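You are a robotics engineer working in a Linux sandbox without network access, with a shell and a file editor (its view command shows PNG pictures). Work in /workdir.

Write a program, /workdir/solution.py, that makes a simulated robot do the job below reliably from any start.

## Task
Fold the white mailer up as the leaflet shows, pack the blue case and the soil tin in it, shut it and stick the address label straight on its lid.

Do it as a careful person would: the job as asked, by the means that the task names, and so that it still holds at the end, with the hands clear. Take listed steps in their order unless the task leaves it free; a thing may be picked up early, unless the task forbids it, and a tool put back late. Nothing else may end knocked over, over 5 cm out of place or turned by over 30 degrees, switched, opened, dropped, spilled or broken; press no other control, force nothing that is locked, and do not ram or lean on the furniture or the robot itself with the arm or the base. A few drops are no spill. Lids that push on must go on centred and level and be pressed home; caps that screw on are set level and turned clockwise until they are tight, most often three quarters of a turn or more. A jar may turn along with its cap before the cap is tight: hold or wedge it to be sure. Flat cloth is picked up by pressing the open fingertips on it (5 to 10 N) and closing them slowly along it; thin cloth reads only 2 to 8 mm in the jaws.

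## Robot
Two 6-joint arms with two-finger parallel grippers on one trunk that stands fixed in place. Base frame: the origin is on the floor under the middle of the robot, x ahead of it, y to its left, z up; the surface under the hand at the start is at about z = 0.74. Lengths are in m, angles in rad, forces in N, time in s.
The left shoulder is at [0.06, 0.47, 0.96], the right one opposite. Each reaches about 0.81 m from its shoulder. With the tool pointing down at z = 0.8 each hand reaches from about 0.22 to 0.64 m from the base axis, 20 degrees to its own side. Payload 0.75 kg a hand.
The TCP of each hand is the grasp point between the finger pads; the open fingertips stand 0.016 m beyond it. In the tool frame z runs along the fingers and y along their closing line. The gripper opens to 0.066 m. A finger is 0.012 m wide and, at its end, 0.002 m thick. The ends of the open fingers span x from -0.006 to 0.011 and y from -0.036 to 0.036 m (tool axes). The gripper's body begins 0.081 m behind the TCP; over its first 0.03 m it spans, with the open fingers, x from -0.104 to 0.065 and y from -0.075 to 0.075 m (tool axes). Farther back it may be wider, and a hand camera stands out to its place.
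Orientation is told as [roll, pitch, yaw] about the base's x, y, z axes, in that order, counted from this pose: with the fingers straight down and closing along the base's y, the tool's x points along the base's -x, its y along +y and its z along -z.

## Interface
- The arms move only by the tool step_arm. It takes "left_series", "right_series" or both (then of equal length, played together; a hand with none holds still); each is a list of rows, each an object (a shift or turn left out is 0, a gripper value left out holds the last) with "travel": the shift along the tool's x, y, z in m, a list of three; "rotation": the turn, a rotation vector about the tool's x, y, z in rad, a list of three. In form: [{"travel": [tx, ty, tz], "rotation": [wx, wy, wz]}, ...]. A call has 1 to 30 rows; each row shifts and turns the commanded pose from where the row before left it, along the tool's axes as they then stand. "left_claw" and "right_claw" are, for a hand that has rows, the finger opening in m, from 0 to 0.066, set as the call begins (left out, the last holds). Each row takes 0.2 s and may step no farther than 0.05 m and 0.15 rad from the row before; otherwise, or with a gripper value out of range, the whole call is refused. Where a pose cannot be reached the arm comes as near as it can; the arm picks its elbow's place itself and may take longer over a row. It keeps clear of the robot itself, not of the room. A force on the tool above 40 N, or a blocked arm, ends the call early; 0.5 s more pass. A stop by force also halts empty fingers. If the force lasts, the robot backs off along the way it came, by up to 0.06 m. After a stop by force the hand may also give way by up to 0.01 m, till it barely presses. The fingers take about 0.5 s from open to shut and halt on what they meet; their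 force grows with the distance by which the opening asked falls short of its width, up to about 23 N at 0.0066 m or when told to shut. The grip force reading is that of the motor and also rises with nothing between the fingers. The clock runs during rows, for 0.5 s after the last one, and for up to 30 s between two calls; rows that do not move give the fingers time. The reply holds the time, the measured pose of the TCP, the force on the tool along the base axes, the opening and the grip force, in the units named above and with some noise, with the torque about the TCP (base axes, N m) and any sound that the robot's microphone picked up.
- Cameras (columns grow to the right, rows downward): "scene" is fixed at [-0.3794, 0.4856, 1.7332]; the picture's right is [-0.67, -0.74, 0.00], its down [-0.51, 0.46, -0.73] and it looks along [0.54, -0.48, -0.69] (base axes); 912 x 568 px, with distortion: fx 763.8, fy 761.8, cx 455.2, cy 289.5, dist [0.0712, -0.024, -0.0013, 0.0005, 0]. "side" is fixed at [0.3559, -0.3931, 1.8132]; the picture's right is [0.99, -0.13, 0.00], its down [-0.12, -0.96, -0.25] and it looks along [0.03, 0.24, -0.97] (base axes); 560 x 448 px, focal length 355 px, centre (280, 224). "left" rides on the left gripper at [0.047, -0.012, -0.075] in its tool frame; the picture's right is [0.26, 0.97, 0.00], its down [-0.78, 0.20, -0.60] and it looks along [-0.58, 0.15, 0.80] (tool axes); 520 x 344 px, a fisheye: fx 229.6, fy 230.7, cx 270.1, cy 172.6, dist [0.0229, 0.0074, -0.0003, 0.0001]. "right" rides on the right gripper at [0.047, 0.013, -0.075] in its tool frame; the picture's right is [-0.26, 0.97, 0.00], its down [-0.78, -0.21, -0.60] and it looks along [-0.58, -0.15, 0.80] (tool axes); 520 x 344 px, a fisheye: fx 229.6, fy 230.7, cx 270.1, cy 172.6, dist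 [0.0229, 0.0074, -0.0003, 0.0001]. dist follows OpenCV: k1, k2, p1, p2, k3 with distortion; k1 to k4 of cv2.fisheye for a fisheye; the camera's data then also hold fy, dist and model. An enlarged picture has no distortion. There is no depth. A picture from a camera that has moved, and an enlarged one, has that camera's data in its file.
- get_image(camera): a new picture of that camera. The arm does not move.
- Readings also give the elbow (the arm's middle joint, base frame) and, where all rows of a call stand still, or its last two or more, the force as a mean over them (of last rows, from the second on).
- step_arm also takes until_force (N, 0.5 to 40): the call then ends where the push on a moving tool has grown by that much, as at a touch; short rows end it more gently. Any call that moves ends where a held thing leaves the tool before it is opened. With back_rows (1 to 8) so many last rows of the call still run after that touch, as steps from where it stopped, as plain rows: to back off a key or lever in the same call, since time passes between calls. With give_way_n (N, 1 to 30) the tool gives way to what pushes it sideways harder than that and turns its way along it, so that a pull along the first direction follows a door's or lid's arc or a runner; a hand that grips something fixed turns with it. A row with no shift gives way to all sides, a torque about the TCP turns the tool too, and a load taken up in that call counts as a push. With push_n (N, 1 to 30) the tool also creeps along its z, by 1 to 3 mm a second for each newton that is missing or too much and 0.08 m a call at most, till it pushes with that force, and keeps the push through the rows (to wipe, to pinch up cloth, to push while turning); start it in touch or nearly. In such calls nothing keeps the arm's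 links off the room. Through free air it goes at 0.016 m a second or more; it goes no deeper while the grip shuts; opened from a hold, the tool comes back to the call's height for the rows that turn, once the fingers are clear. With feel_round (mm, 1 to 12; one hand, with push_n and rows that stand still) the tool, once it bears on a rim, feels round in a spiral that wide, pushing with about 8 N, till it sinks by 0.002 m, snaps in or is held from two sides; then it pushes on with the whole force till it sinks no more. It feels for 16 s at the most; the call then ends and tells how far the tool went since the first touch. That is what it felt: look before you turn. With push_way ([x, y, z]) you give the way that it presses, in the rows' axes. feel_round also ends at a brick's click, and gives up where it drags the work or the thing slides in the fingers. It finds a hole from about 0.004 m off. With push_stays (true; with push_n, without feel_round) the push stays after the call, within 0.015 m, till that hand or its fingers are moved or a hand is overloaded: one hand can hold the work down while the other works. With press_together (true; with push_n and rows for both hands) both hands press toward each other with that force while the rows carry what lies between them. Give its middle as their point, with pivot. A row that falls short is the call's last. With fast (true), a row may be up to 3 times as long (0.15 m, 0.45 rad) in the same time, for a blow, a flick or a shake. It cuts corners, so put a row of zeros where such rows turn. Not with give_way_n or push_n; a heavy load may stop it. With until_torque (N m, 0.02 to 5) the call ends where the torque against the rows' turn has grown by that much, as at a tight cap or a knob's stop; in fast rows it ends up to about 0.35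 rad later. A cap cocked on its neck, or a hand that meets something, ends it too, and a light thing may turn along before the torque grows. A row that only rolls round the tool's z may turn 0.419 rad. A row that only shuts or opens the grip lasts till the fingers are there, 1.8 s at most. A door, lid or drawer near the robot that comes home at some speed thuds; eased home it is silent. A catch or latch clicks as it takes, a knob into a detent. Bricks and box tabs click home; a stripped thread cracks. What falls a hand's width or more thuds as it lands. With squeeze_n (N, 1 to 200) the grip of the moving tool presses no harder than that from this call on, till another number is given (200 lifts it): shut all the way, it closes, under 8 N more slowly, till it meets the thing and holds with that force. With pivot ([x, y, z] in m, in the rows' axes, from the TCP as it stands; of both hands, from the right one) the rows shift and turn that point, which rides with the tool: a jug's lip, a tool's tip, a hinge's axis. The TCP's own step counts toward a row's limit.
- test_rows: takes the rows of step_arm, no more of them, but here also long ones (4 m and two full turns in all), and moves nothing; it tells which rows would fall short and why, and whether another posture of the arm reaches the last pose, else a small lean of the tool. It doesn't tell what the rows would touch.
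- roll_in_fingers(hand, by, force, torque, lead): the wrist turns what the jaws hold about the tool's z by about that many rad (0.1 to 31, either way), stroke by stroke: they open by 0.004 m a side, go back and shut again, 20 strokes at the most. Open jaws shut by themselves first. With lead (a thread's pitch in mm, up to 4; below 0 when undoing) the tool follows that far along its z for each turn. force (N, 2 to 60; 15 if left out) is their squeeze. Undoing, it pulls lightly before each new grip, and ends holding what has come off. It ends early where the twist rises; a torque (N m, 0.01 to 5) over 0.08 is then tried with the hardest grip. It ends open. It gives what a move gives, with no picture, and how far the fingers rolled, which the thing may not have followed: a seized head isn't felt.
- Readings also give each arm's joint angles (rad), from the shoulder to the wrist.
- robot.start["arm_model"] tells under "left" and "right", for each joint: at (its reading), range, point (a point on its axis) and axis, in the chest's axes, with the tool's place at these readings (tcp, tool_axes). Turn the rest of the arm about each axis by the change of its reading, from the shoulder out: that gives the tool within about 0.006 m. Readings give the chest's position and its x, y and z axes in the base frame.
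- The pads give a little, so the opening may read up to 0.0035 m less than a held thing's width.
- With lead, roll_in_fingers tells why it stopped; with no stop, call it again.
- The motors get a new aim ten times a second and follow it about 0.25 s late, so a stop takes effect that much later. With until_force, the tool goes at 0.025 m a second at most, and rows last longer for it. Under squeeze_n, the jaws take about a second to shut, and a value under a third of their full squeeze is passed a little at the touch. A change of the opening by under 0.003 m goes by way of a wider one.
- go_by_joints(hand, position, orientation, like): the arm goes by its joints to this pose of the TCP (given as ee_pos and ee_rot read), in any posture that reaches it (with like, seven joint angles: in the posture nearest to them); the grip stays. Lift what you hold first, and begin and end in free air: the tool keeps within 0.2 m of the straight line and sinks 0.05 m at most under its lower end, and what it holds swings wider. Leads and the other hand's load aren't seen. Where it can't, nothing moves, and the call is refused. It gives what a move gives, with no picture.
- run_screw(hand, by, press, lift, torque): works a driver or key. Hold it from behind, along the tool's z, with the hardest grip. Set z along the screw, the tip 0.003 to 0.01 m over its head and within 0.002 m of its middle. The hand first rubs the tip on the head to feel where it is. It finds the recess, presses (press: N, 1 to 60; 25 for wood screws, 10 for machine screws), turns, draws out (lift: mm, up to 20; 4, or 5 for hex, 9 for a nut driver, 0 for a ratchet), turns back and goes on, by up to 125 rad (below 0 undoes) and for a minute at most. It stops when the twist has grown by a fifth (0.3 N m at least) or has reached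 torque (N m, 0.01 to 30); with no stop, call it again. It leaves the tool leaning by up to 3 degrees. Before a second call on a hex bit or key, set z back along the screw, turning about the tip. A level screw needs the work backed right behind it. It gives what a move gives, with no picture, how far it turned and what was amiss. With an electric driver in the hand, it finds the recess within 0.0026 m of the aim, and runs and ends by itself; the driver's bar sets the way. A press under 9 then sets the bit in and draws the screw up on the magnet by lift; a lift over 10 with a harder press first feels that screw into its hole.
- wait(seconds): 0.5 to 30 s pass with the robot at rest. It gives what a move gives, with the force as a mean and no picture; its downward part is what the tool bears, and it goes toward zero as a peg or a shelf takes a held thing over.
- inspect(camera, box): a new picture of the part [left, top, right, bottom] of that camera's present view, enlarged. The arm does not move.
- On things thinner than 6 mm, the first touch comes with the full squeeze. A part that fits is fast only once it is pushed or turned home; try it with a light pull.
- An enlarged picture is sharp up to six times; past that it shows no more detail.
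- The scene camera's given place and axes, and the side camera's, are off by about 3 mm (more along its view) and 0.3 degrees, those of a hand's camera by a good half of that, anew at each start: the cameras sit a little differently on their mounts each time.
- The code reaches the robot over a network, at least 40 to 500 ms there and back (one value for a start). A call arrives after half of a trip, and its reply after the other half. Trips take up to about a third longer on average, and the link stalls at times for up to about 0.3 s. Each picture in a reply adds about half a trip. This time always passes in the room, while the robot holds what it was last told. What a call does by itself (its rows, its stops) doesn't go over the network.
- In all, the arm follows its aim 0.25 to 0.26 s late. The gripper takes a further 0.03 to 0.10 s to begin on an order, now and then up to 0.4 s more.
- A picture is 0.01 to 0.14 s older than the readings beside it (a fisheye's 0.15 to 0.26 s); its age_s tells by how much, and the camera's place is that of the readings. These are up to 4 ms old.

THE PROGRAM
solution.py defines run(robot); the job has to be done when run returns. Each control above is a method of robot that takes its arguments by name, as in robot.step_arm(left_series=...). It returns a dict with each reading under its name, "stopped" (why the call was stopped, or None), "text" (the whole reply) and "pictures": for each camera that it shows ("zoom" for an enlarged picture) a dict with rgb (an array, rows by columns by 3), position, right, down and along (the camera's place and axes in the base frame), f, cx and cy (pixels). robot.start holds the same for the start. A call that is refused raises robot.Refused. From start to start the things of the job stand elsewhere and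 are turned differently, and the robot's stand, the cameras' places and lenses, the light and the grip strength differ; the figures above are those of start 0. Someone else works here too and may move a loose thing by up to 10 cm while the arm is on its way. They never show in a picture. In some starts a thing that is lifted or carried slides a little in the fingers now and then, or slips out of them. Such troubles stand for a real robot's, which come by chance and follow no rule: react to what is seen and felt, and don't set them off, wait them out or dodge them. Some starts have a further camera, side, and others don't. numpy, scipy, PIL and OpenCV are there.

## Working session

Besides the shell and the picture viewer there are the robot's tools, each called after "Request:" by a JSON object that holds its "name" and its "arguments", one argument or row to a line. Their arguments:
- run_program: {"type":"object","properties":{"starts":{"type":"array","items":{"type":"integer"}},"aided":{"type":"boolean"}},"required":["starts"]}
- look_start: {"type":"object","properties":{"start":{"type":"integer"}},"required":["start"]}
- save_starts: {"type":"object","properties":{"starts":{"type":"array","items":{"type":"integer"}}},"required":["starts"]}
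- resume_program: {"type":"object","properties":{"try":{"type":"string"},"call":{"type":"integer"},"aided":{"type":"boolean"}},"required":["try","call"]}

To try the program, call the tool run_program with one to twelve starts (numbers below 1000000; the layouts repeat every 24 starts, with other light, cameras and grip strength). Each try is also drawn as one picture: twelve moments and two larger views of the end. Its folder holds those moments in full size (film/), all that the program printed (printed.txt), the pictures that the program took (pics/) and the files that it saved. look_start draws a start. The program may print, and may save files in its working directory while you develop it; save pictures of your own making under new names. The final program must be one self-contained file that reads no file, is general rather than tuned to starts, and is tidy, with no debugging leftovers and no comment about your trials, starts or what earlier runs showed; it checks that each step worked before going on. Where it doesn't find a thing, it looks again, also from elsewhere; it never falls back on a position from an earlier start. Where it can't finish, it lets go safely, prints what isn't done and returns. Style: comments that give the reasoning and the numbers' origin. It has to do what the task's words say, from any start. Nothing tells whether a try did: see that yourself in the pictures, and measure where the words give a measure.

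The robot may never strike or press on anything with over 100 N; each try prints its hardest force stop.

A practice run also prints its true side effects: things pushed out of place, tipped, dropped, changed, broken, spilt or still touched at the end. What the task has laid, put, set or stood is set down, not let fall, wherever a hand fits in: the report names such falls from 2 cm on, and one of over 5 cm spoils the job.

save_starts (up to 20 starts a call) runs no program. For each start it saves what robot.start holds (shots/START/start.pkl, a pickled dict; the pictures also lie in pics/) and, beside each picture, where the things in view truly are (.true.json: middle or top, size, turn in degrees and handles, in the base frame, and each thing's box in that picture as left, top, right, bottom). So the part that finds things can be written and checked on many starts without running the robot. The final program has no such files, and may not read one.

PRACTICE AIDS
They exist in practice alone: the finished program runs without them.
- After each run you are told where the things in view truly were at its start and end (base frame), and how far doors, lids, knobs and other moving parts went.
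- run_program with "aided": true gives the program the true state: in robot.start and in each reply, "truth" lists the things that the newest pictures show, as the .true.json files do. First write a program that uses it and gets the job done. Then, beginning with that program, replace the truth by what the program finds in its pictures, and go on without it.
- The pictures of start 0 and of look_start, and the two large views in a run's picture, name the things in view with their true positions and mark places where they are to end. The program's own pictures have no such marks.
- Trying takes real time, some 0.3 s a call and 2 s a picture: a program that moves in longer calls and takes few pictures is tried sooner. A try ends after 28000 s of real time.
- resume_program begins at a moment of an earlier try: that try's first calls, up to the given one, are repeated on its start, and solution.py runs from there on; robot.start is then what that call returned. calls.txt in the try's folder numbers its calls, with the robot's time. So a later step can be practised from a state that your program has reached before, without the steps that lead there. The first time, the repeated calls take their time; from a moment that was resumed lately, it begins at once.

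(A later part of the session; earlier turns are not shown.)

View /tmp/m0.png

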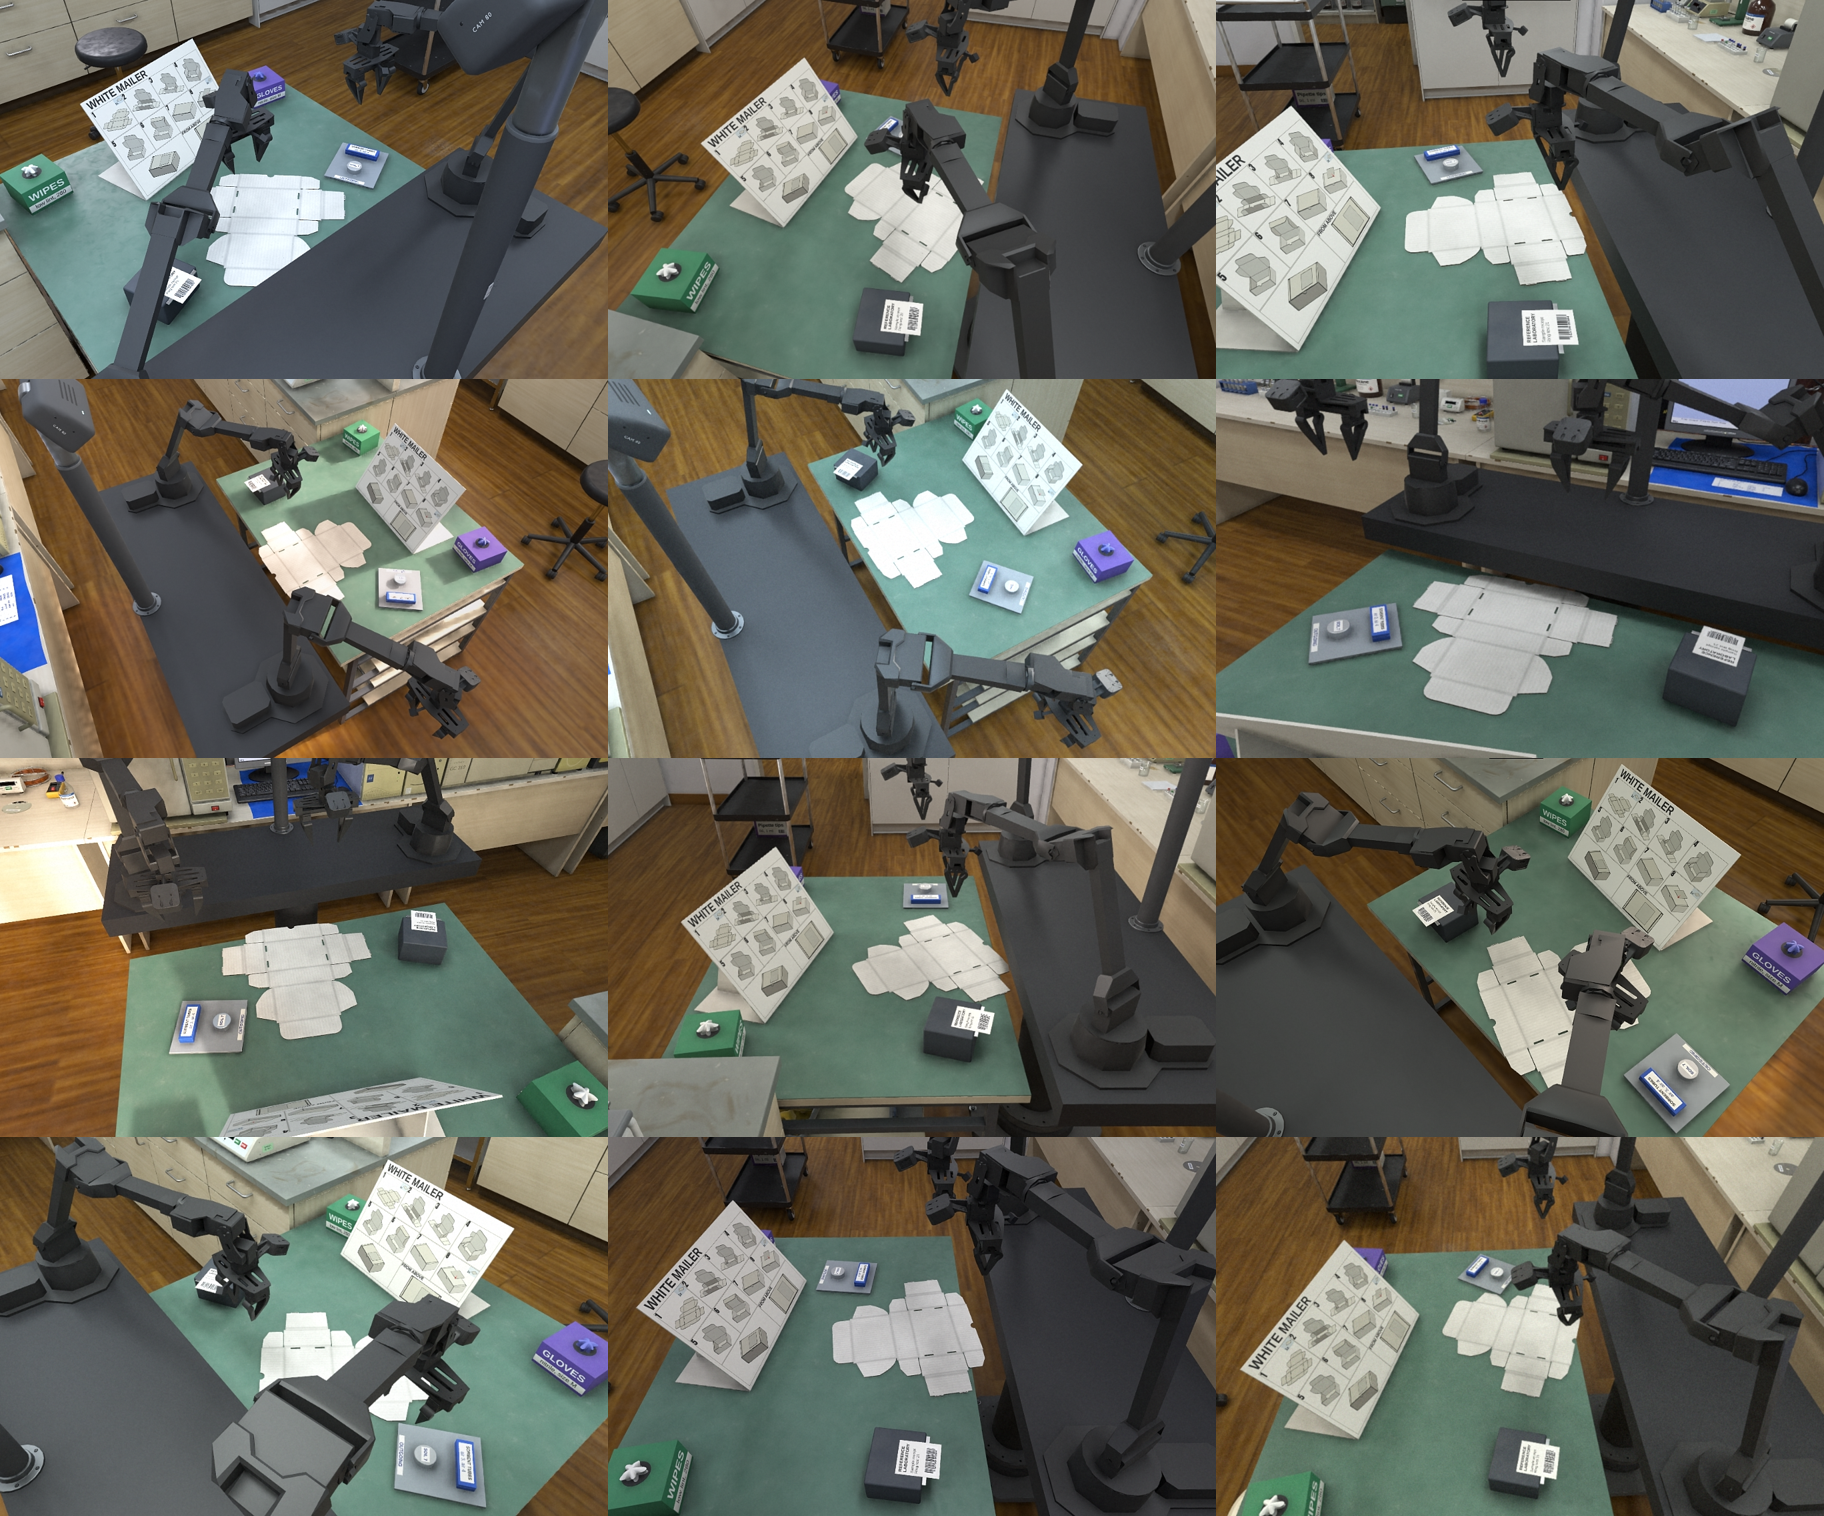

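```bash
cd /workdir; cat > solution.py <<'EOF'
import numpy as np
from PIL import Image
def run(robot):
    print(robot.start.keys())
    r=robot.inspect(camera="scene", box=[560,20,900,330])
    print(r["text"]); print({k:v for k,v in r["pictures"]["zoom"].items() if k!='rgb'}, r["pictures"]["zoom"]["rgb"].shape)
    r=robot.inspect(camera="scene", box=[600,30,760,160])
    r=robot.inspect(camera="scene", box=[690,70,850,200])
    r=robot.inspect(camera="scene", box=[550,100,710,230])
    r=robot.inspect(camera="scene", box=[620,150,800,300])
    r=robot.inspect(camera="scene", box=[340,150,570,340])
    r=robot.inspect(camera="scene", box=[320,90,420,170])
    r=robot.step_arm(left_series=[{"travel":[0,0,-0.01]}])
    print(r["text"]); print(r.keys(), r["pictures"].keys())
    print(r.get("truth"))
EOF
```

```text
(no output)
```

Request:
{"name": "run_program", "arguments": {
  "starts": [4],
  "aided": true
}}

```text
start 4: the program ran to its end; ended at 2 s after 8 calls; force stops 0; side effects: none; picture: runs/003_start4/film.png
truly, at the start (base frame, m): white mailer middle [0.388, 0.128, 0.741], turned -88.0 degrees; blue case middle [0.563, -0.176, 0.757], turned 39.0 degrees; white mailer inside top [0.392, 0.128, 0.743], turned -88.0 degrees; soil tin middle [0.612, -0.237, 0.757], turned 39.0 degrees; address label middle [0.352, 0.433, 0.815], turned -61.0 degrees; white mailer left outer wall middle [0.383, 0.25, 0.741], turned to -0.0 degrees (shut 90.0, open 0.0); white mailer left wall top middle [0.382, 0.283, 0.741], turned to 0.0 degrees (shut 90.0, open 0.0); white mailer left inner wall middle [0.38, 0.314, 0.741], turned to 0.0 degrees (shut 90.0, open 0.0); white mailer left back ear middle [0.47, 0.247, 0.741], turned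 to 0.0 degrees (shut 90.0, open 0.0); white mailer left front ear middle [0.296, 0.24, 0.741], turned to -0.0 degrees (shut 90.0, open 0.0); label feeder middle [0.387, 0.453, 0.777], turned -61.0 degrees; white mailer back wall middle [0.476, 0.131, 0.741], turned to -0.0 degrees (shut 90.0, open 0.0); white mailer left lid wing middle [0.559, 0.238, 0.741], turned to 0.0 degrees (shut 90.0, open 0.0); white mailer front wall middle [0.3, 0.124, 0.741], turned to 0.0 degrees (shut 90.0, open 0.0); white mailer lid middle [0.562, 0.135, 0.741], turned to -0.0 degrees (shut 90.0, open 0.0); white mailer right outer wall middle [0.392, 0.006, 0.741], turned to -0.0 degrees (shut 90.0, open 0.0)
truly, at the end (base frame, m): white mailer middle [0.388, 0.128, 0.741], turned -88.0 degrees; blue case middle [0.563, -0.176, 0.757], turned 39.0 degrees; white mailer inside top [0.392, 0.128, 0.743], turned -88.0 degrees; soil tin middle [0.612, -0.237, 0.757], turned 39.0 degrees; address label middle [0.352, 0.433, 0.815], turned -61.0 degrees; white mailer left outer wall middle [0.383, 0.25, 0.741], turned to -0.0 degrees (shut 90.0, open 0.0); white mailer left wall top middle [0.382, 0.283, 0.741], turned to 0.0 degrees (shut 90.0, open 0.0); white mailer left inner wall middle [0.38, 0.314, 0.741], turned to 0.0 degrees (shut 90.0, open 0.0); white mailer left back ear middle [0.47, 0.247, 0.741], turned to 0.0 degrees (shut 90.0, open 0.0); white mailer left front ear middle [0.296, 0.24, 0.741], turned to -0.0 degrees (shut 90.0, open 0.0); label feeder middle [0.387, 0.453, 0.777], turned -61.0 degrees; white mailer back wall middle [0.476, 0.131, 0.741], turned to -0.0 degrees (shut 90.0, open 0.0); white mailer left lid wing middle [0.559, 0.238, 0.741], turned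 to 0.0 degrees (shut 90.0, open 0.0); white mailer front wall middle [0.3, 0.124, 0.741], turned to 0.0 degrees (shut 90.0, open 0.0); white mailer lid middle [0.562, 0.135, 0.741], turned to -0.0 degrees (shut 90.0, open 0.0); white mailer right outer wall middle [0.392, 0.006, 0.741], turned to -0.0 degrees (shut 90.0, open 0.0)
truly, parts that move: white mailer left outer wall turns from 90 (shut) to 0 (open) degrees: -0 at the start, -0 to -0 on the way, -0 at the end; white mailer left wall top turns from 90 (shut) to 0 (open) degrees: 0 at the start, 0 to 0 on the way, 0 at the end; white mailer left inner wall turns from 90 (shut) to 0 (open) degrees: 0 at the start, 0 to 0 on the way, 0 at the end; white mailer left back ear turns from 90 (shut) to 0 (open) degrees: 0 at the start, 0 to 0 on the way, 0 at the end; white mailer left front ear turns from 90 (shut) to 0 (open) degrees: -0 at the start, -0 to -0 on the way, -0 at the end; white mailer back wall turns from 90 (shut) to 0 (open) degrees: -0 at the start, -0 to -0 on the way, -0 at the end; white mailer left lid wing turns from 90 (shut) to 0 (open) degrees: 0 at the start, 0 to 0 on the way, 0 at the end; white mailer front wall turns from 90 (shut) to 0 (open) degrees: 0 at the start, 0 to 0 on the way, 0 at the end
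op': [0.392, 0.128, 0.743], 'size': [0.142, 0.091], 'yaw': -88.0}, {'name': 'soil tin', 'centre': [0.612, -0.237, 0.757], 'size': [0.044, 0.044, 0.018], 'yaw': 39.0, 'tilt': 0, 'foot_top_z': [0.748, 0.766]}, {'name': 'address label', 'centre': [0.352, 0.433, 0.815], 'size': [0.07, 0.085, 0.0], 'yaw': -61.0, 'tilt': 0, 'foot_top_z': [0.814, 0.816]}, {'name': 'white mailer left outer wall', 'centre': [0.383, 0.25, 0.741], 'moves': 'turns', 'axis': [1.0, 0.04, 0.0], 'pivot': [0.384, 0.221, 0.741], 'now': -0.0, 'shut_open': [90.0, 0.0]}, {'name': 'white mailer left wall top', 'centre': [0.382, 0.283, 0.741], 'moves': 'turns', 'axis': [1.0, 0.04, 0.0], 'pivot': [0.382, 0.279, 0.741], 'now': 0.0, 'shut_open': [90.0, 0.0]}, {'name': 'white mailer left inner wall', 'centre': [0.38, 0.314, 0.741], 'handles': [[0.379, 0.335, 0.741]], 'moves': 'turns', 'axis': [1.0, 0.04, 0.0], 'pivot': [0.381, 0.286, 0.741], 'now': 0.0, 'shut_open': [90.0, 0.0]}, {'name': 'white mailer left back ear', 'centre': [0.47, 0.247, 0.741], 'handles': [[0.465, 0.268, 0.741]], 'moves': 'turns', 'axis': [1.0, 0.04, 0.0], 'pivot': [0.473, 0.221, 0.741], 'now': 0.0, 'shut_open': [90.0, 0.0]}, {'name': 'white mailer left front ear', 'centre': [0.296, 0.24, 0.741], 'handles': [[0.3, 0.261, 0.741]], 'moves': 'turns', 'axis': [1.0, 0.04, 0.0], 'pivot': [0.295, 0.214, 0.741], 'now': -0.0, 'shut_open': [90.0, 0.0]}, {'name': 'label feeder', 'centre': [0.387, 0.453, 0.777], 'size': [0.12, 0.118, 0.075], 'yaw': -61.0, 'tilt': 0, 'foot_top_z': [0.74, 0.815]}, {'name': 'white mailer back wall', 'centre': [0.476, 0.131, 0.741], 'moves': 'turns', 'axis': [0.04, -1.0, 0.0], 'pivot': [0.447, 0.13, 0.741], 'now': -0.0, 'shut_open': [90.0, 0.0]}, {'name': 'white mailer left lid wing', 'centre': [0.559, 0.238, 0.741], 'handles':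 [[0.571, 0.258, 0.741]], 'moves': 'turns', 'axis': [1.0, 0.04, 0.0], 'pivot': [0.557, 0.217, 0.741], 'now': 0.0, 'shut_open': [90.0, 0.0]}, {'name': 'white mailer front wall', 'centre': [0.3, 0.124, 0.741], 'moves': 'turns', 'axis': [-0.04, 1.0, 0.0], 'pivot': [0.329, 0.126, 0.741], 'now': 0.0, 'shut_open': [90.0, 0.0]}, {'name': 'white mailer lid', 'centre': [0.562, 0.135, 0.741], 'moves': 'turns', 'axis': [0.04, -1.0, 0.0], 'pivot': [0.505, 0.133, 0.741], 'now': -0.0, 'shut_open': [90.0, 0.0]}, {'name': 'white mailer right outer wall', 'centre': [0.392, 0.006, 0.741], 'moves': 'turns', 'axis': [-1.0, -0.04, 0.0], 'pivot': [0.391, 0.035, 0.741], 'now': -0.0, 'shut_open': [90.0, 0.0]}]
```

```bash
cd /workdir; ls -R runs/003_start4; cut -c1-600 runs/003_start4/printed.txt; cat runs/003_start4/calls.txt
```

```text
runs/003_start4:
calls.txt
film
film.png
pics
printed.txt
solution.py

runs/003_start4/film:
00_0s.png
01_0s.png
02_0s.png
03_0s.png
04_0s.png
05_0s.png
06_2s.png
07_2s.png
08_2s.png
09_2s.png
10_2s.png
11_2s.png

runs/003_start4/pics:
000_left.json
000_left.png
000_right.json
000_right.png
000_scene.json
000_scene.png
000_side.json
000_side.png
001_zoom.json
001_zoom.png
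002_zoom.json
002_zoom.png
003_zoom.json
003_zoom.png
004_zoom.json
004_zoom.png
005_zoom.json
005_zoom.png
006_zoom.json
006_zoom.png
007_zoom.json
007_zoom.png
dict_keys(['stopped', 'text', 't', 'left_ee_pos', 'left_ee_rot', 'left_wrist_force', 'left_torque', 'left_finger_gap', 'left_grip_force', 'left_joint angles', 'left_elbow', 'right_ee_pos', 'right_ee_rot', 'right_wrist_force', 'right_torque', 'right_finger_gap', 'right_grip_force', 'right_joint angles', 'right_elbow', 'chest position', 'chest axes', 'truth', 'pictures', 'arm_model'])
1.86 times; it has an f, cx and cy of its own
{'position': array([-0.0671, -0.8191,  2.0634]), 'right': array([ 0.8811, -0.473 ,  0.    ]), 'down': array([-0.3904, -0.7272, -0.5646]), 'along': array([ 0.2671,  0.4975, -0.8253]), 'f': 1353.8, 'cx': 54.3, 'cy': 496.2, 'age_s': 0.025} (572, 912, 3)
t: 2.3
left_ee_pos: [0.4024, 0.2645, 0.9978]
left_ee_rot: [0.019, 0.03, -0.001]
left_wrist_force: [-0.1, -0.1, 0.1]
left_torque: [-0.02, -0.05, -0.02]
left_finger_gap: 0.0659
left_grip_force: 0.0
left_joint angles: [0.541, 0.173, 0.0, 1.559, 0.0, 1.447, 0.538]
left_elbow: [0.1538, 0.4131, 1.2449]
right_ee_pos: [0.3584, -0.6743, 1.0245]
right_ee_rot: [0.016, 0.024, -0.004]
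right_wrist_force: [-1.3, 1.2, -0.6]
right_torque: [-0.04, -0.05, 0.01]
right_finger_gap: 0.0659
right_grip_force: 0.0
right_joint angles: [-0.6, 0.033, 0.0, 1.649, -0.002, 1.489, -0.597]
right_elbow: [0.118, -0.5091, 1.258]
left joints allow a turn about the tool's z of: [3.491, -2.443]
chest position: [0.0, -0.0, 0.96]
chest axes: [[1.0, 0.0, 0.0], [0.0, 1.0, 0.0], [0.0, 0.0, 1.0]]
dict_keys(['stopped', 'text', 't', 'left_ee_pos', 'left_ee_rot', 'left_wrist_force', 'left_torque', 'left_finger_gap', 'left_grip_force', 'left_joint angles', 'left_elbow', 'right_ee_pos', 'right_ee_rot', 'right_wrist_force', 'right_torque', 'right_finger_gap', 'right_grip_force', 'right_joint angles', 'right_elbow', "left joints allow a turn about the tool's z of", 'chest position', 'chest axes', 'truth', 'pictures']) dict_keys([])
[{'name': 'white mailer', 'centre': [0.388, 0.128, 0.741], 'size': [0.186, 0.118, 0.003], 'yaw': -88.0, 'tilt': 0, 'foot_top_z': [0.74, 0.743]}, {'name': 'blue case', 'centre': [0.563, -0.176, 0.757], 'size': [0.1, 0.034, 0.018], 'yaw': 39.0, 'tilt': 0, 'foot_top_z': [0.748, 0.766]}, {'name': 'white mailer inside', 'top': [0.392, 0.128, 0.743], 'size': [0.142, 0.091], 'yaw': -88.0}, {'name': 'soil tin', 'centre': [0.612, -0.237, 0.757], 'size': [0.044, 0.044, 0.018], 'yaw': 39.0, 'tilt': 0, 'foot_top_z': [0.748, 0.766]}, {'name': 'address label', 'centre': [0.352, 0.433, 0.815], 'size': [0.07,
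1 0.1 s inspect
2 0.3 s inspect
3 0.6 s inspect
4 0.7 s inspect
5 0.9 s inspect
6 1.2 s inspect
7 1.4 s inspect
8 2.3 s step_arm
```

View /workdir/runs/003_start4/pics/001_zoom.png

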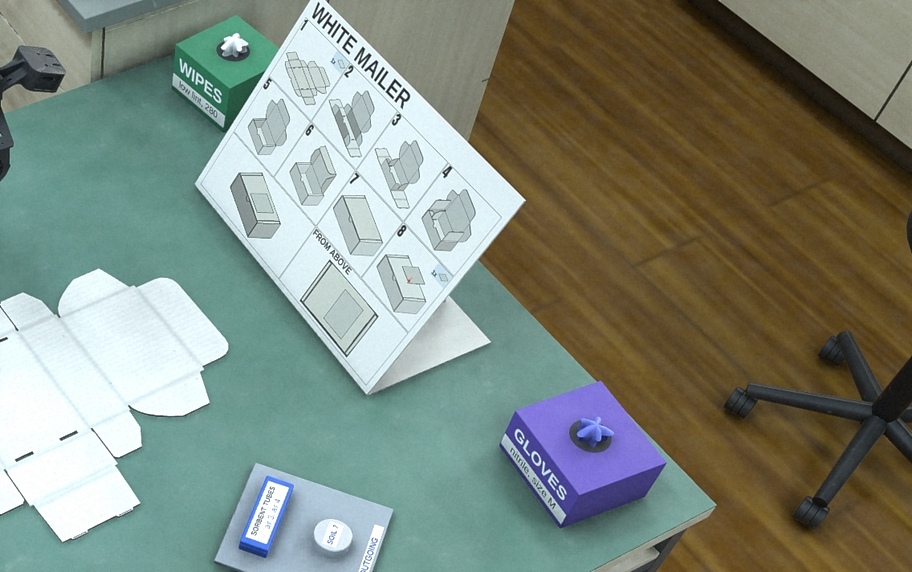

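View /workdir/runs/003_start4/pics/006_zoom.png

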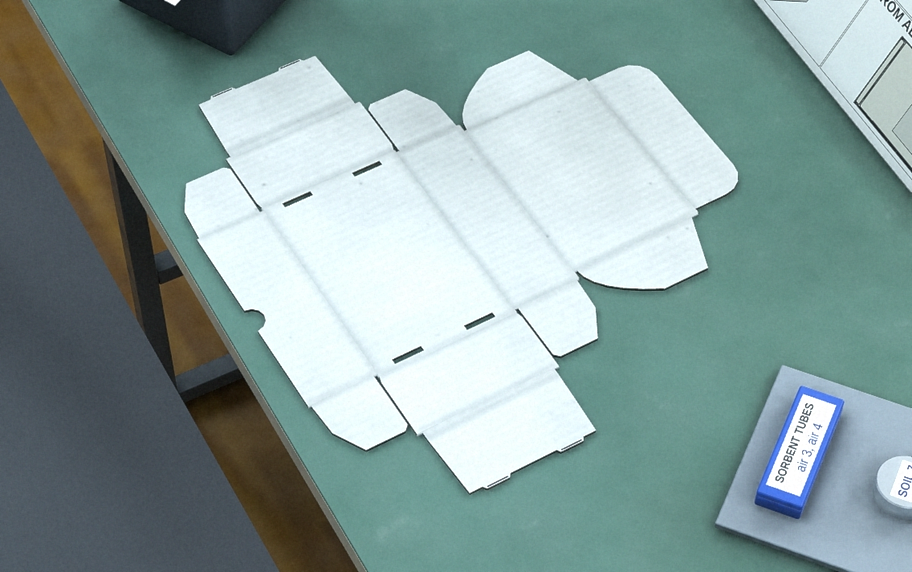

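```bash
cd /workdir; cat > solution.py <<'EOF'
import numpy as np
from PIL import Image
def run(robot):
    robot.step_arm(left_series=[{"travel":[0,0.04,-0.01]}]*10)
    r=robot.inspect(camera="scene", box=[110,50,370,310])
    for b in ([120,120,260,220],[190,70,330,170],[150,170,290,270],[220,120,360,220],[190,205,330,305]):
        r=robot.inspect(camera="scene", box=b)
    r=robot.inspect(camera="scene", box=[230,385,350,490])
    r=robot.inspect(camera="scene", box=[180,380,330,520])
EOF
```

```text
(no output)
```

Request:
{"name": "run_program", "arguments": {
  "starts": [0]
}}

```text
start 0: the program ran to its end; ended at 5 s after 9 calls; force stops 0; side effects: none; picture: runs/004_start0/film.png
truly, at the start (base frame, m): white mailer middle [0.439, -0.11, 0.741], turned 46.0 degrees; blue case middle [0.405, -0.456, 0.757], turned -154.0 degrees; white mailer inside top [0.436, -0.107, 0.743], turned 46.0 degrees; soil tin middle [0.371, -0.386, 0.757], turned -154.0 degrees; address label middle [0.311, 0.242, 0.815], turned -68.0 degrees; white mailer lid middle [0.314, 0.012, 0.741], turned to -0.0 degrees (shut 90.0, open 0.0); white mailer back wall middle [0.376, -0.048, 0.741], turned to -0.0 degrees (shut 90.0, open 0.0); white mailer right lid wing middle [0.385, 0.087, 0.741], turned to 0.0 degrees (shut 90.0, open 0.0); white mailer right back ear middle [0.458, 0.034, 0.741], turned to 0.0 degrees (shut 90.0, open 0.0); white mailer tuck flap middle [0.255, 0.07, 0.741], turned to -0.0 degrees (shut 90.0, open 0.0); white mailer left lid wing middle [0.241, -0.061, 0.741], turned to 0.0 degrees (shut 90.0, open 0.0); white mailer left back ear middle [0.296, -0.132, 0.741], turned to 0.0 degrees (shut 90.0, open 0.0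); outgoing samples board middle [0.384, -0.413, 0.744], turned -154.0 degrees; white mailer right outer wall middle [0.524, -0.022, 0.741], turned to -0.0 degrees (shut 90.0, open 0.0); white mailer left inner wall middle [0.308, -0.244, 0.741], turned to 0.0 degrees (shut 90.0, open 0.0); white mailer right wall top middle [0.547, 0.001, 0.741], turned to 0.0 degrees (shut 90.0, open 0.0)
truly, at the end (base frame, m): white mailer middle [0.439, -0.11, 0.741], turned 46.0 degrees; blue case middle [0.405, -0.456, 0.757], turned -154.0 degrees; white mailer inside top [0.436, -0.107, 0.743], turned 46.0 degrees; soil tin middle [0.371, -0.386, 0.757], turned -154.0 degrees; address label middle [0.311, 0.242, 0.815], turned -68.0 degrees; outgoing samples board middle [0.384, -0.413, 0.744], turned -154.0 degrees; white mailer left inner wall middle [0.308, -0.244, 0.741], turned to 0.0 degrees (shut 90.0, open 0.0); white mailer left wall top middle [0.331, -0.221, 0.741], turned to 0.0 degrees (shut 90.0, open 0.0); white mailer left front ear middle [0.42, -0.254, 0.741], turned to -0.0 degrees (shut 90.0, open 0.0); white mailer left outer wall middle [0.353, -0.198, 0.741], turned to -0.0 degrees (shut 90.0, open 0.0); label feeder middle [0.348, 0.257, 0.777], turned -68.0 degrees; white mailer left back ear middle [0.296, -0.132, 0.741], turned to 0.0 degrees (shut 90.0, open 0.0); white mailer front wall middle [0.502, -0.171, 0.741], turned to 0.0 degrees (shut 90.0, open 0.0); white mailer left lid wing middle [0.241, -0.061, 0.741], turned to 0.0 degrees (shut 90.0, open 0.0); white mailer back wall middle [0.376, -0.048, 0.741], turned to -0.0 degrees (shut 90.0, open 0.0)
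truly, parts that move: white mailer lid turns from 90 (shut) to 0 (open) degrees: -0 at the start, -0 to -0 on the way, -0 at the end; white mailer back wall turns from 90 (shut) to 0 (open) degrees: -0 at the start, -0 to -0 on the way, -0 at the end; white mailer right lid wing turns from 90 (shut) to 0 (open) degrees: 0 at the start, 0 to 0 on the way, 0 at the end; white mailer right back ear turns from 90 (shut) to 0 (open) degrees: 0 at the start, 0 to 0 on the way, 0 at the end; white mailer tuck flap turns from 90 (shut) to 0 (open) degrees: -0 at the start, -0 to -0 on the way, -0 at the end; white mailer left lid wing turns from 90 (shut) to 0 (open) degrees: 0 at the start, 0 to 0 on the way, 0 at the end; white mailer left back ear turns from 90 (shut) to 0 (open) degrees: 0 at the start, 0 to 0 on the way, 0 at the end; white mailer right outer wall turns from 90 (shut) to 0 (open) degrees: -0 at the start, -0 to -0 on the way, -0 at the end
```

View /workdir/runs/004_start0/pics/001_zoom.png

```text
The path /workdir/runs/004_start0/pics/001_zoom.png does not exist. Please provide a valid path.
```

```bash
cd /workdir; ls runs/004_start0/pics; cat runs/004_start0/pics/00[1-3]_zoom.json
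```

```text
000_left.json
000_left.png
000_right.json
000_right.png
000_scene.json
000_scene.png
000_side.json
000_side.png
002_zoom.json
002_zoom.png
003_zoom.json
003_zoom.png
004_zoom.json
004_zoom.png
005_zoom.json
005_zoom.png
006_zoom.json
006_zoom.png
007_zoom.json
007_zoom.png
008_zoom.json
008_zoom.png
009_zoom.json
009_zoom.png
{"position": [-0.3794, 0.4856, 1.7332], "right": [-0.6671, -0.745, 0.0], "down": [-0.5119, 0.4584, -0.7265], "along": [0.5412, -0.4847, -0.6871], "f": 1688.4, "cx": 926.2, "cy": 526.1, "age_s": 0.113}{"position": [-0.3794, 0.4856, 1.7332], "right": [-0.6671, -0.745, 0.0], "down": [-0.5119, 0.4584, -0.7265], "along": [0.5412, -0.4847, -0.6871], "f": 4370.6, "cx": 1957.2, "cy": 964.2, "age_s": 0.104}
```

View /workdir/runs/004_start0/pics/002_zoom.png

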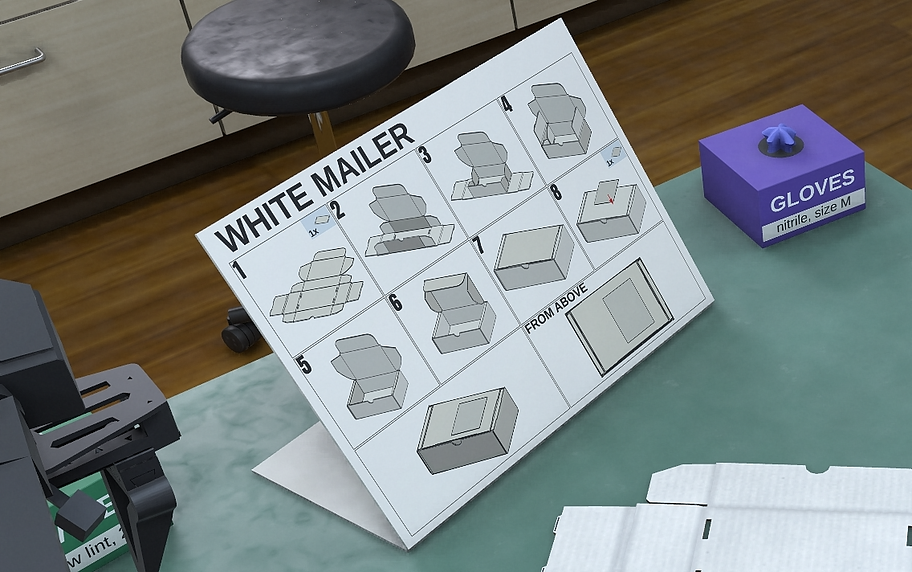

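View /workdir/runs/004_start0/pics/003_zoom.png

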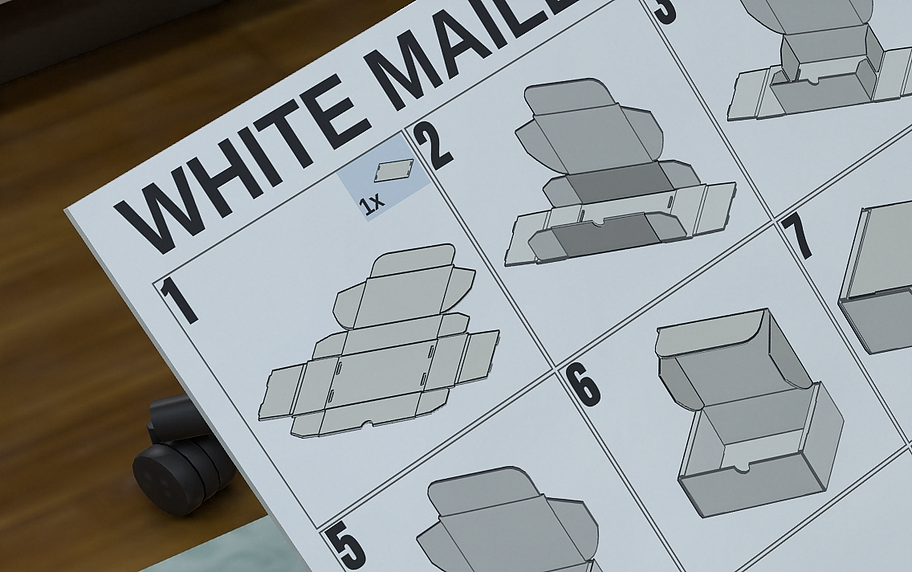

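View /workdir/runs/004_start0/pics/004_zoom.png

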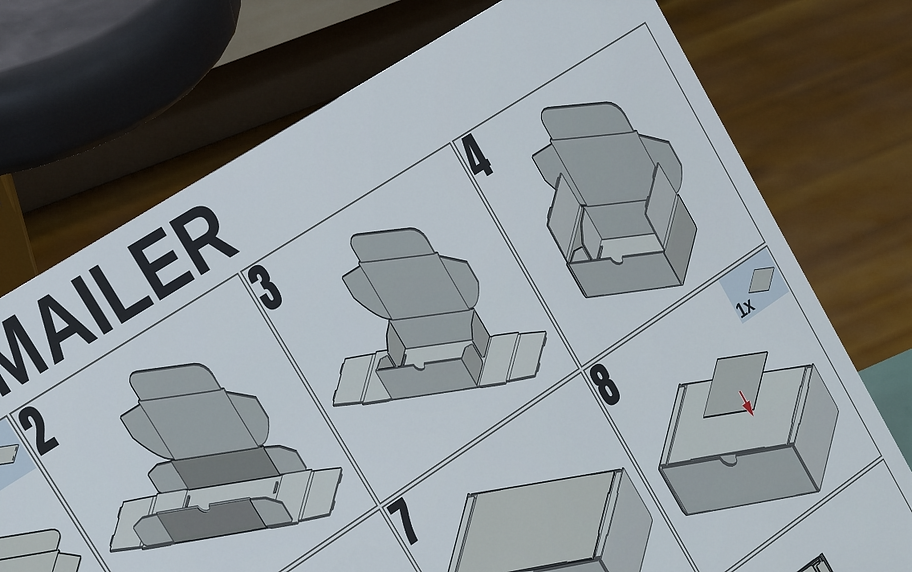

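View /workdir/runs/004_start0/pics/005_zoom.png

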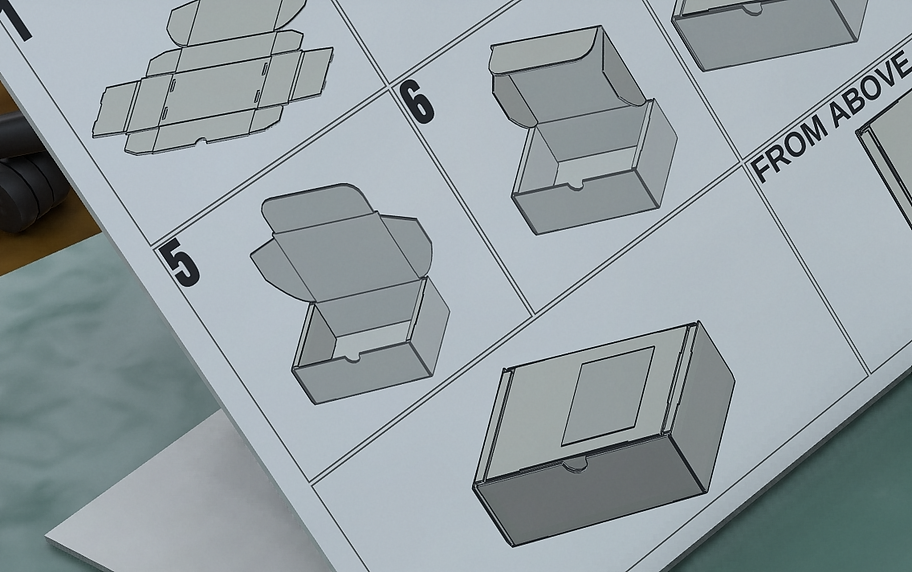

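View /workdir/runs/004_start0/pics/006_zoom.png

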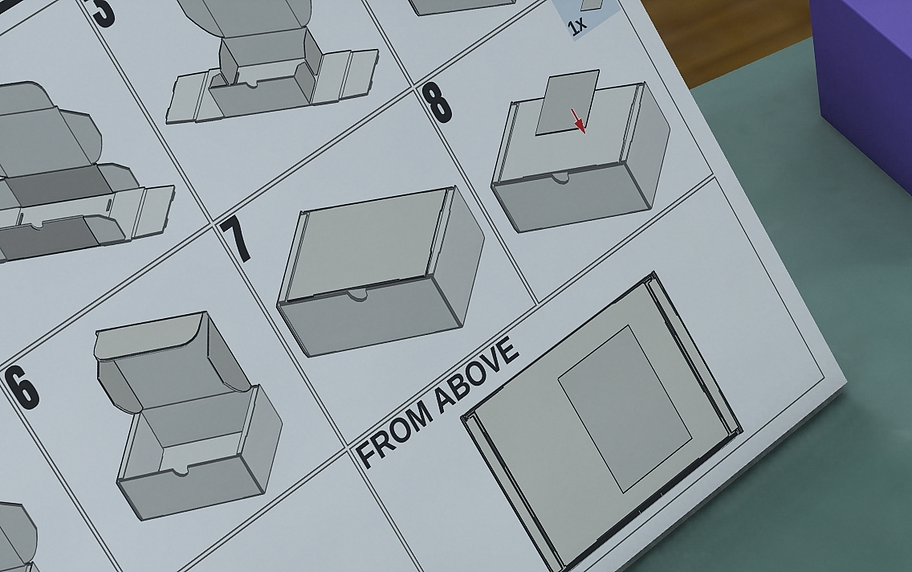

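View /workdir/runs/004_start0/pics/009_zoom.png

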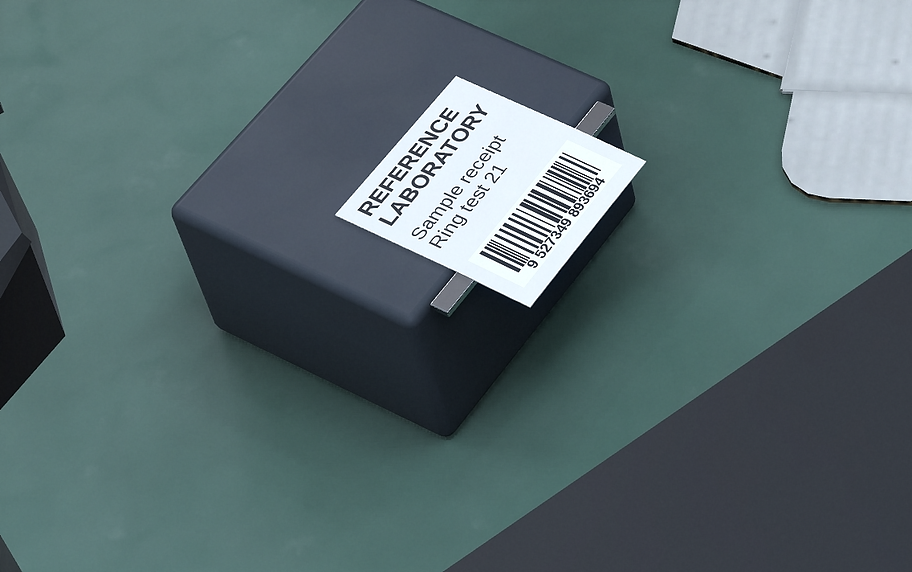

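View /workdir/runs/003_start4/pics/007_zoom.png

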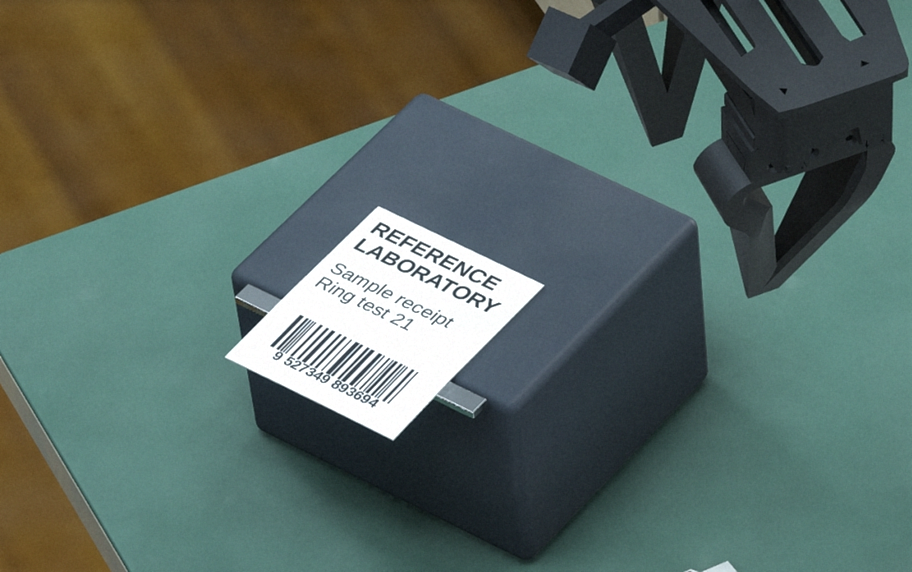

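View /workdir/runs/004_start0/film.png

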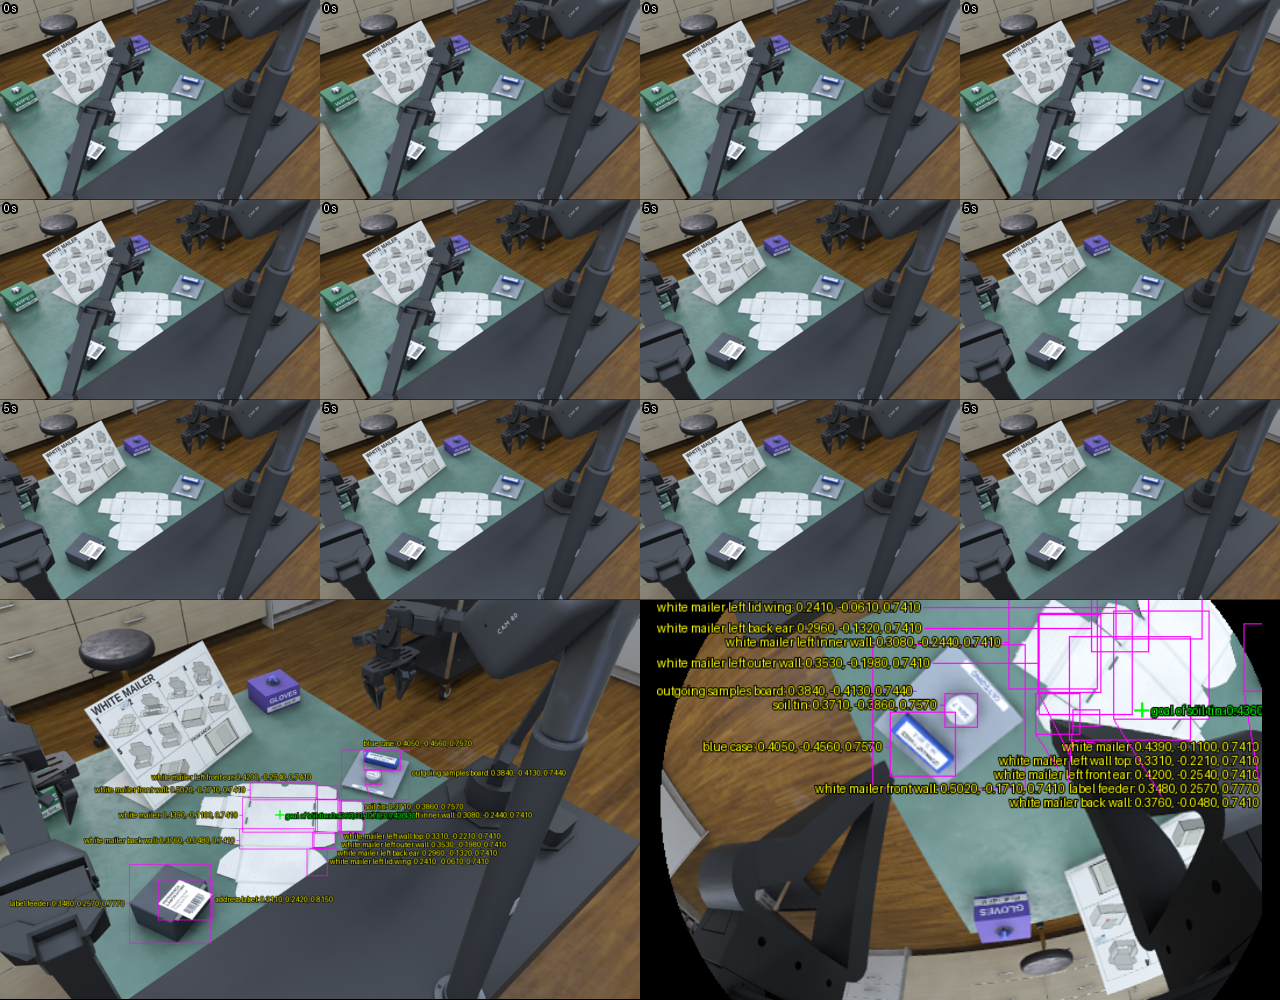

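```bash
mkdir -p /workdir/dev; cd /workdir; cat > dev/util.py <<'EOF'
import json, numpy as np, cv2
from PIL import Image
def load(path):
    path=path[:-4] if path.endswith('.png') else path
    c=json.load(open(path+'.json'))
    for k in ('position','right','down','along','dist'):
        if k in c: c[k]=np.array(c[k],float)
    c['rgb']=np.array(Image.open(path+'.png').convert('RGB'))
    return c
def project(c,P):
    P=np.asarray(P,float)-c['position']
    x=P@c['right'];y=P@c['down'];z=P@c['along']
    f=c['f'];fy=c.get('fy',f);m=c.get('model')
    if m=='fisheye':
        r=np.hypot(x,y)+1e-12;th=np.arctan2(r,z);k=c['dist']
        td=th*(1+k[0]*th**2+k[1]*th**4+k[2]*th**6+k[3]*th**8)
        u=x/r*td;v=y/r*td
    else:
        u=x/z;v=y/z
        if m=='radial':
            k1,k2,p1,p2,k3=c['dist'];r2=u*u+v*v;g=1+k1*r2+k2*r2**2+k3*r2**3
            u,v=u*g+2*p1*u*v+p2*(r2+2*u*u),v*g+p1*(r2+2*v*v)+2*p2*u*v
    return np.stack([f*u+c['cx'],fy*v+c['cy']],-1)
def rectify(c,o,ex,ey,xr,yr,res):
    xs=np.arange(xr[0],xr[1],res);ys=np.arange(yr[1],yr[0],-res)
    X,Y=np.meshgrid(xs,ys)
    P=np.asarray(o)+X[...,None]*np.asarray(ex)+Y[...,None]*np.asarray(ey)
    uv=project(c,P).astype(np.float32)
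    return cv2.remap(c['rgb'],uv[...,0],uv[...,1],cv2.INTER_LINEAR)
EOF
cat > solution.py <<'EOF'
import numpy as np, os, sys
def run(robot):
    print(os.getcwd(), os.path.exists('/workdir/dev/util.py'))
    robot.step_arm(left_series=[{"travel":[0,0.04,-0.01]}]*10, right_series=[{"travel":[0,-0.03,-0.01]}]*10)
    r=robot.get_image(camera="side")
    r=robot.get_image(camera="scene")
    def proj(c,P):
        P=np.array(P)-c['position']; z=P@c['along']
        return c['f']*(P@c['right'])/z+c['cx'], c['f']*(P@c['down'])/z+c['cy']
    c=robot.start['pictures']['side']
    u,v=proj(c,[0.41,0.005,0.743])
    robot.inspect(camera="side", box=[int(u-100),int(v-85),int(u+100),int(v+85)])
    for dx,dy in((-.1,.12),(-.1,-.12),(.1,.1),(.1,-.1)):
        u,v=proj(c,[0.41+dx,0.005+dy,0.743])
        r=robot.inspect(camera="side", box=[int(u-52),int(v-44),int(u+52),int(v+44)])
        print(r['text'], [t['name'] for t in r['truth']])
    r=robot.inspect(camera="left", box=[150,100,350,240])
    print(r['text'], r['pictures']['zoom']['rgb'].shape)
EOF
```

```text
(no output)
```

Request:
{"name": "run_program", "arguments": {
  "starts": [14],
  "aided": true
}}

```text
start 14: the program ran to its end; ended at 4 s after 9 calls; force stops 0; side effects: none; picture: runs/005_start14/film.png
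truly, at the start (base frame, m): white mailer middle [0.324, 0.005, 0.741], turned -89.0 degrees; blue case middle [0.468, -0.297, 0.757], turned 19.0 degrees; white mailer inside top [0.328, 0.005, 0.743], turned -89.0 degrees; soil tin middle [0.494, -0.37, 0.757], turned 19.0 degrees; address label middle [0.312, 0.359, 0.815], turned -76.0 degrees; white mailer left outer wall middle [0.322, 0.127, 0.741], turned to -0.0 degrees (shut 90.0, open 0.0); white mailer left back ear middle [0.409, 0.122, 0.741], turned to 0.0 degrees (shut 90.0, open 0.0); white mailer back wall middle [0.412, 0.006, 0.741], turned to -0.0 degrees (shut 90.0, open 0.0); white mailer left wall top middle [0.322, 0.16, 0.741], turned to 0.0 degrees (shut 90.0, open 0.0); white mailer left front ear middle [0.235, 0.12, 0.741], turned to -0.0 degrees (shut 90.0, open 0.0); white mailer front wall middle [0.236, 0.003, 0.741], turned to 0.0 degrees (shut 90.0, open 0.0); white mailer left inner wall middle [0.321, 0.191, 0.741], turned to 0.0 degrees (shut 90.0, open 0.0); white mailer left lid wing middle [0.498, 0.111, 0.741], turned to 0.0 degrees (shut 90.0, open 0.0); white mailer lid middle [0.498, 0.007, 0.741], turned to -0.0 degrees (shut 90.0, open 0.0); white mailer right outer wall middle [0.325, -0.118, 0.741], turned to -0.0 degrees (shut 90.0, open 0.0); white mailer right back ear middle [0.412, -0.11, 0.741], turned to 0.0 degrees (shut 90.0, open 0.0)
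truly, at the end (base frame, m): white mailer middle [0.324, 0.005, 0.741], turned -89.0 degrees; blue case middle [0.468, -0.297, 0.757], turned 19.0 degrees; white mailer inside top [0.328, 0.005, 0.743], turned -89.0 degrees; soil tin middle [0.494, -0.37, 0.757], turned 19.0 degrees; address label middle [0.312, 0.359, 0.815], turned -76.0 degrees; label feeder middle [0.352, 0.368, 0.777], turned -76.0 degrees; white mailer left inner wall middle [0.321, 0.191, 0.741], turned to 0.0 degrees (shut 90.0, open 0.0)
truly, parts that move: white mailer left outer wall turns from 90 (shut) to 0 (open) degrees: -0 at the start, -0 to -0 on the way, -0 at the end; white mailer left back ear turns from 90 (shut) to 0 (open) degrees: 0 at the start, 0 to 0 on the way, 0 at the end; white mailer back wall turns from 90 (shut) to 0 (open) degrees: -0 at the start, -0 to -0 on the way, -0 at the end; white mailer left wall top turns from 90 (shut) to 0 (open) degrees: 0 at the start, 0 to 0 on the way, 0 at the end; white mailer left front ear turns from 90 (shut) to 0 (open) degrees: -0 at the start, -0 to -0 on the way, -0 at the end; white mailer front wall turns from 90 (shut) to 0 (open) degrees: 0 at the start, 0 to 0 on the way, 0 at the end; white mailer left inner wall turns from 90 (shut) to 0 (open) degrees: 0 at the start, 0 to 0 on the way, 0 at the end; white mailer left lid wing turns from 90 (shut) to 0 (open) degrees: 0 at the start, 0 to 0 on the way, 0 at the end
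/workdir/runs/005_start14 True
5.09 times; it has an f, cx and cy of its own ['white mailer', 'blue case', 'white mailer inside', 'soil tin', 'address label', 'label feeder', 'white mailer left inner wall']
5.09 times; it has an f, cx and cy of its own ['white mailer', 'blue case', 'white mailer inside', 'soil tin', 'address label', 'label feeder', 'white mailer left inner wall']
5.09 times; it has an f, cx and cy of its own ['white mailer', 'blue case', 'white mailer inside', 'soil tin', 'address label', 'label feeder', 'white mailer left inner wall']
5.09 times; it has an f, cx and cy of its own ['white mailer', 'blue case', 'white mailer inside', 'soil tin', 'address label', 'label feeder', 'white mailer left inner wall']
2.34 times; it has an f, cx and cy of its own (520, 520, 3)
```

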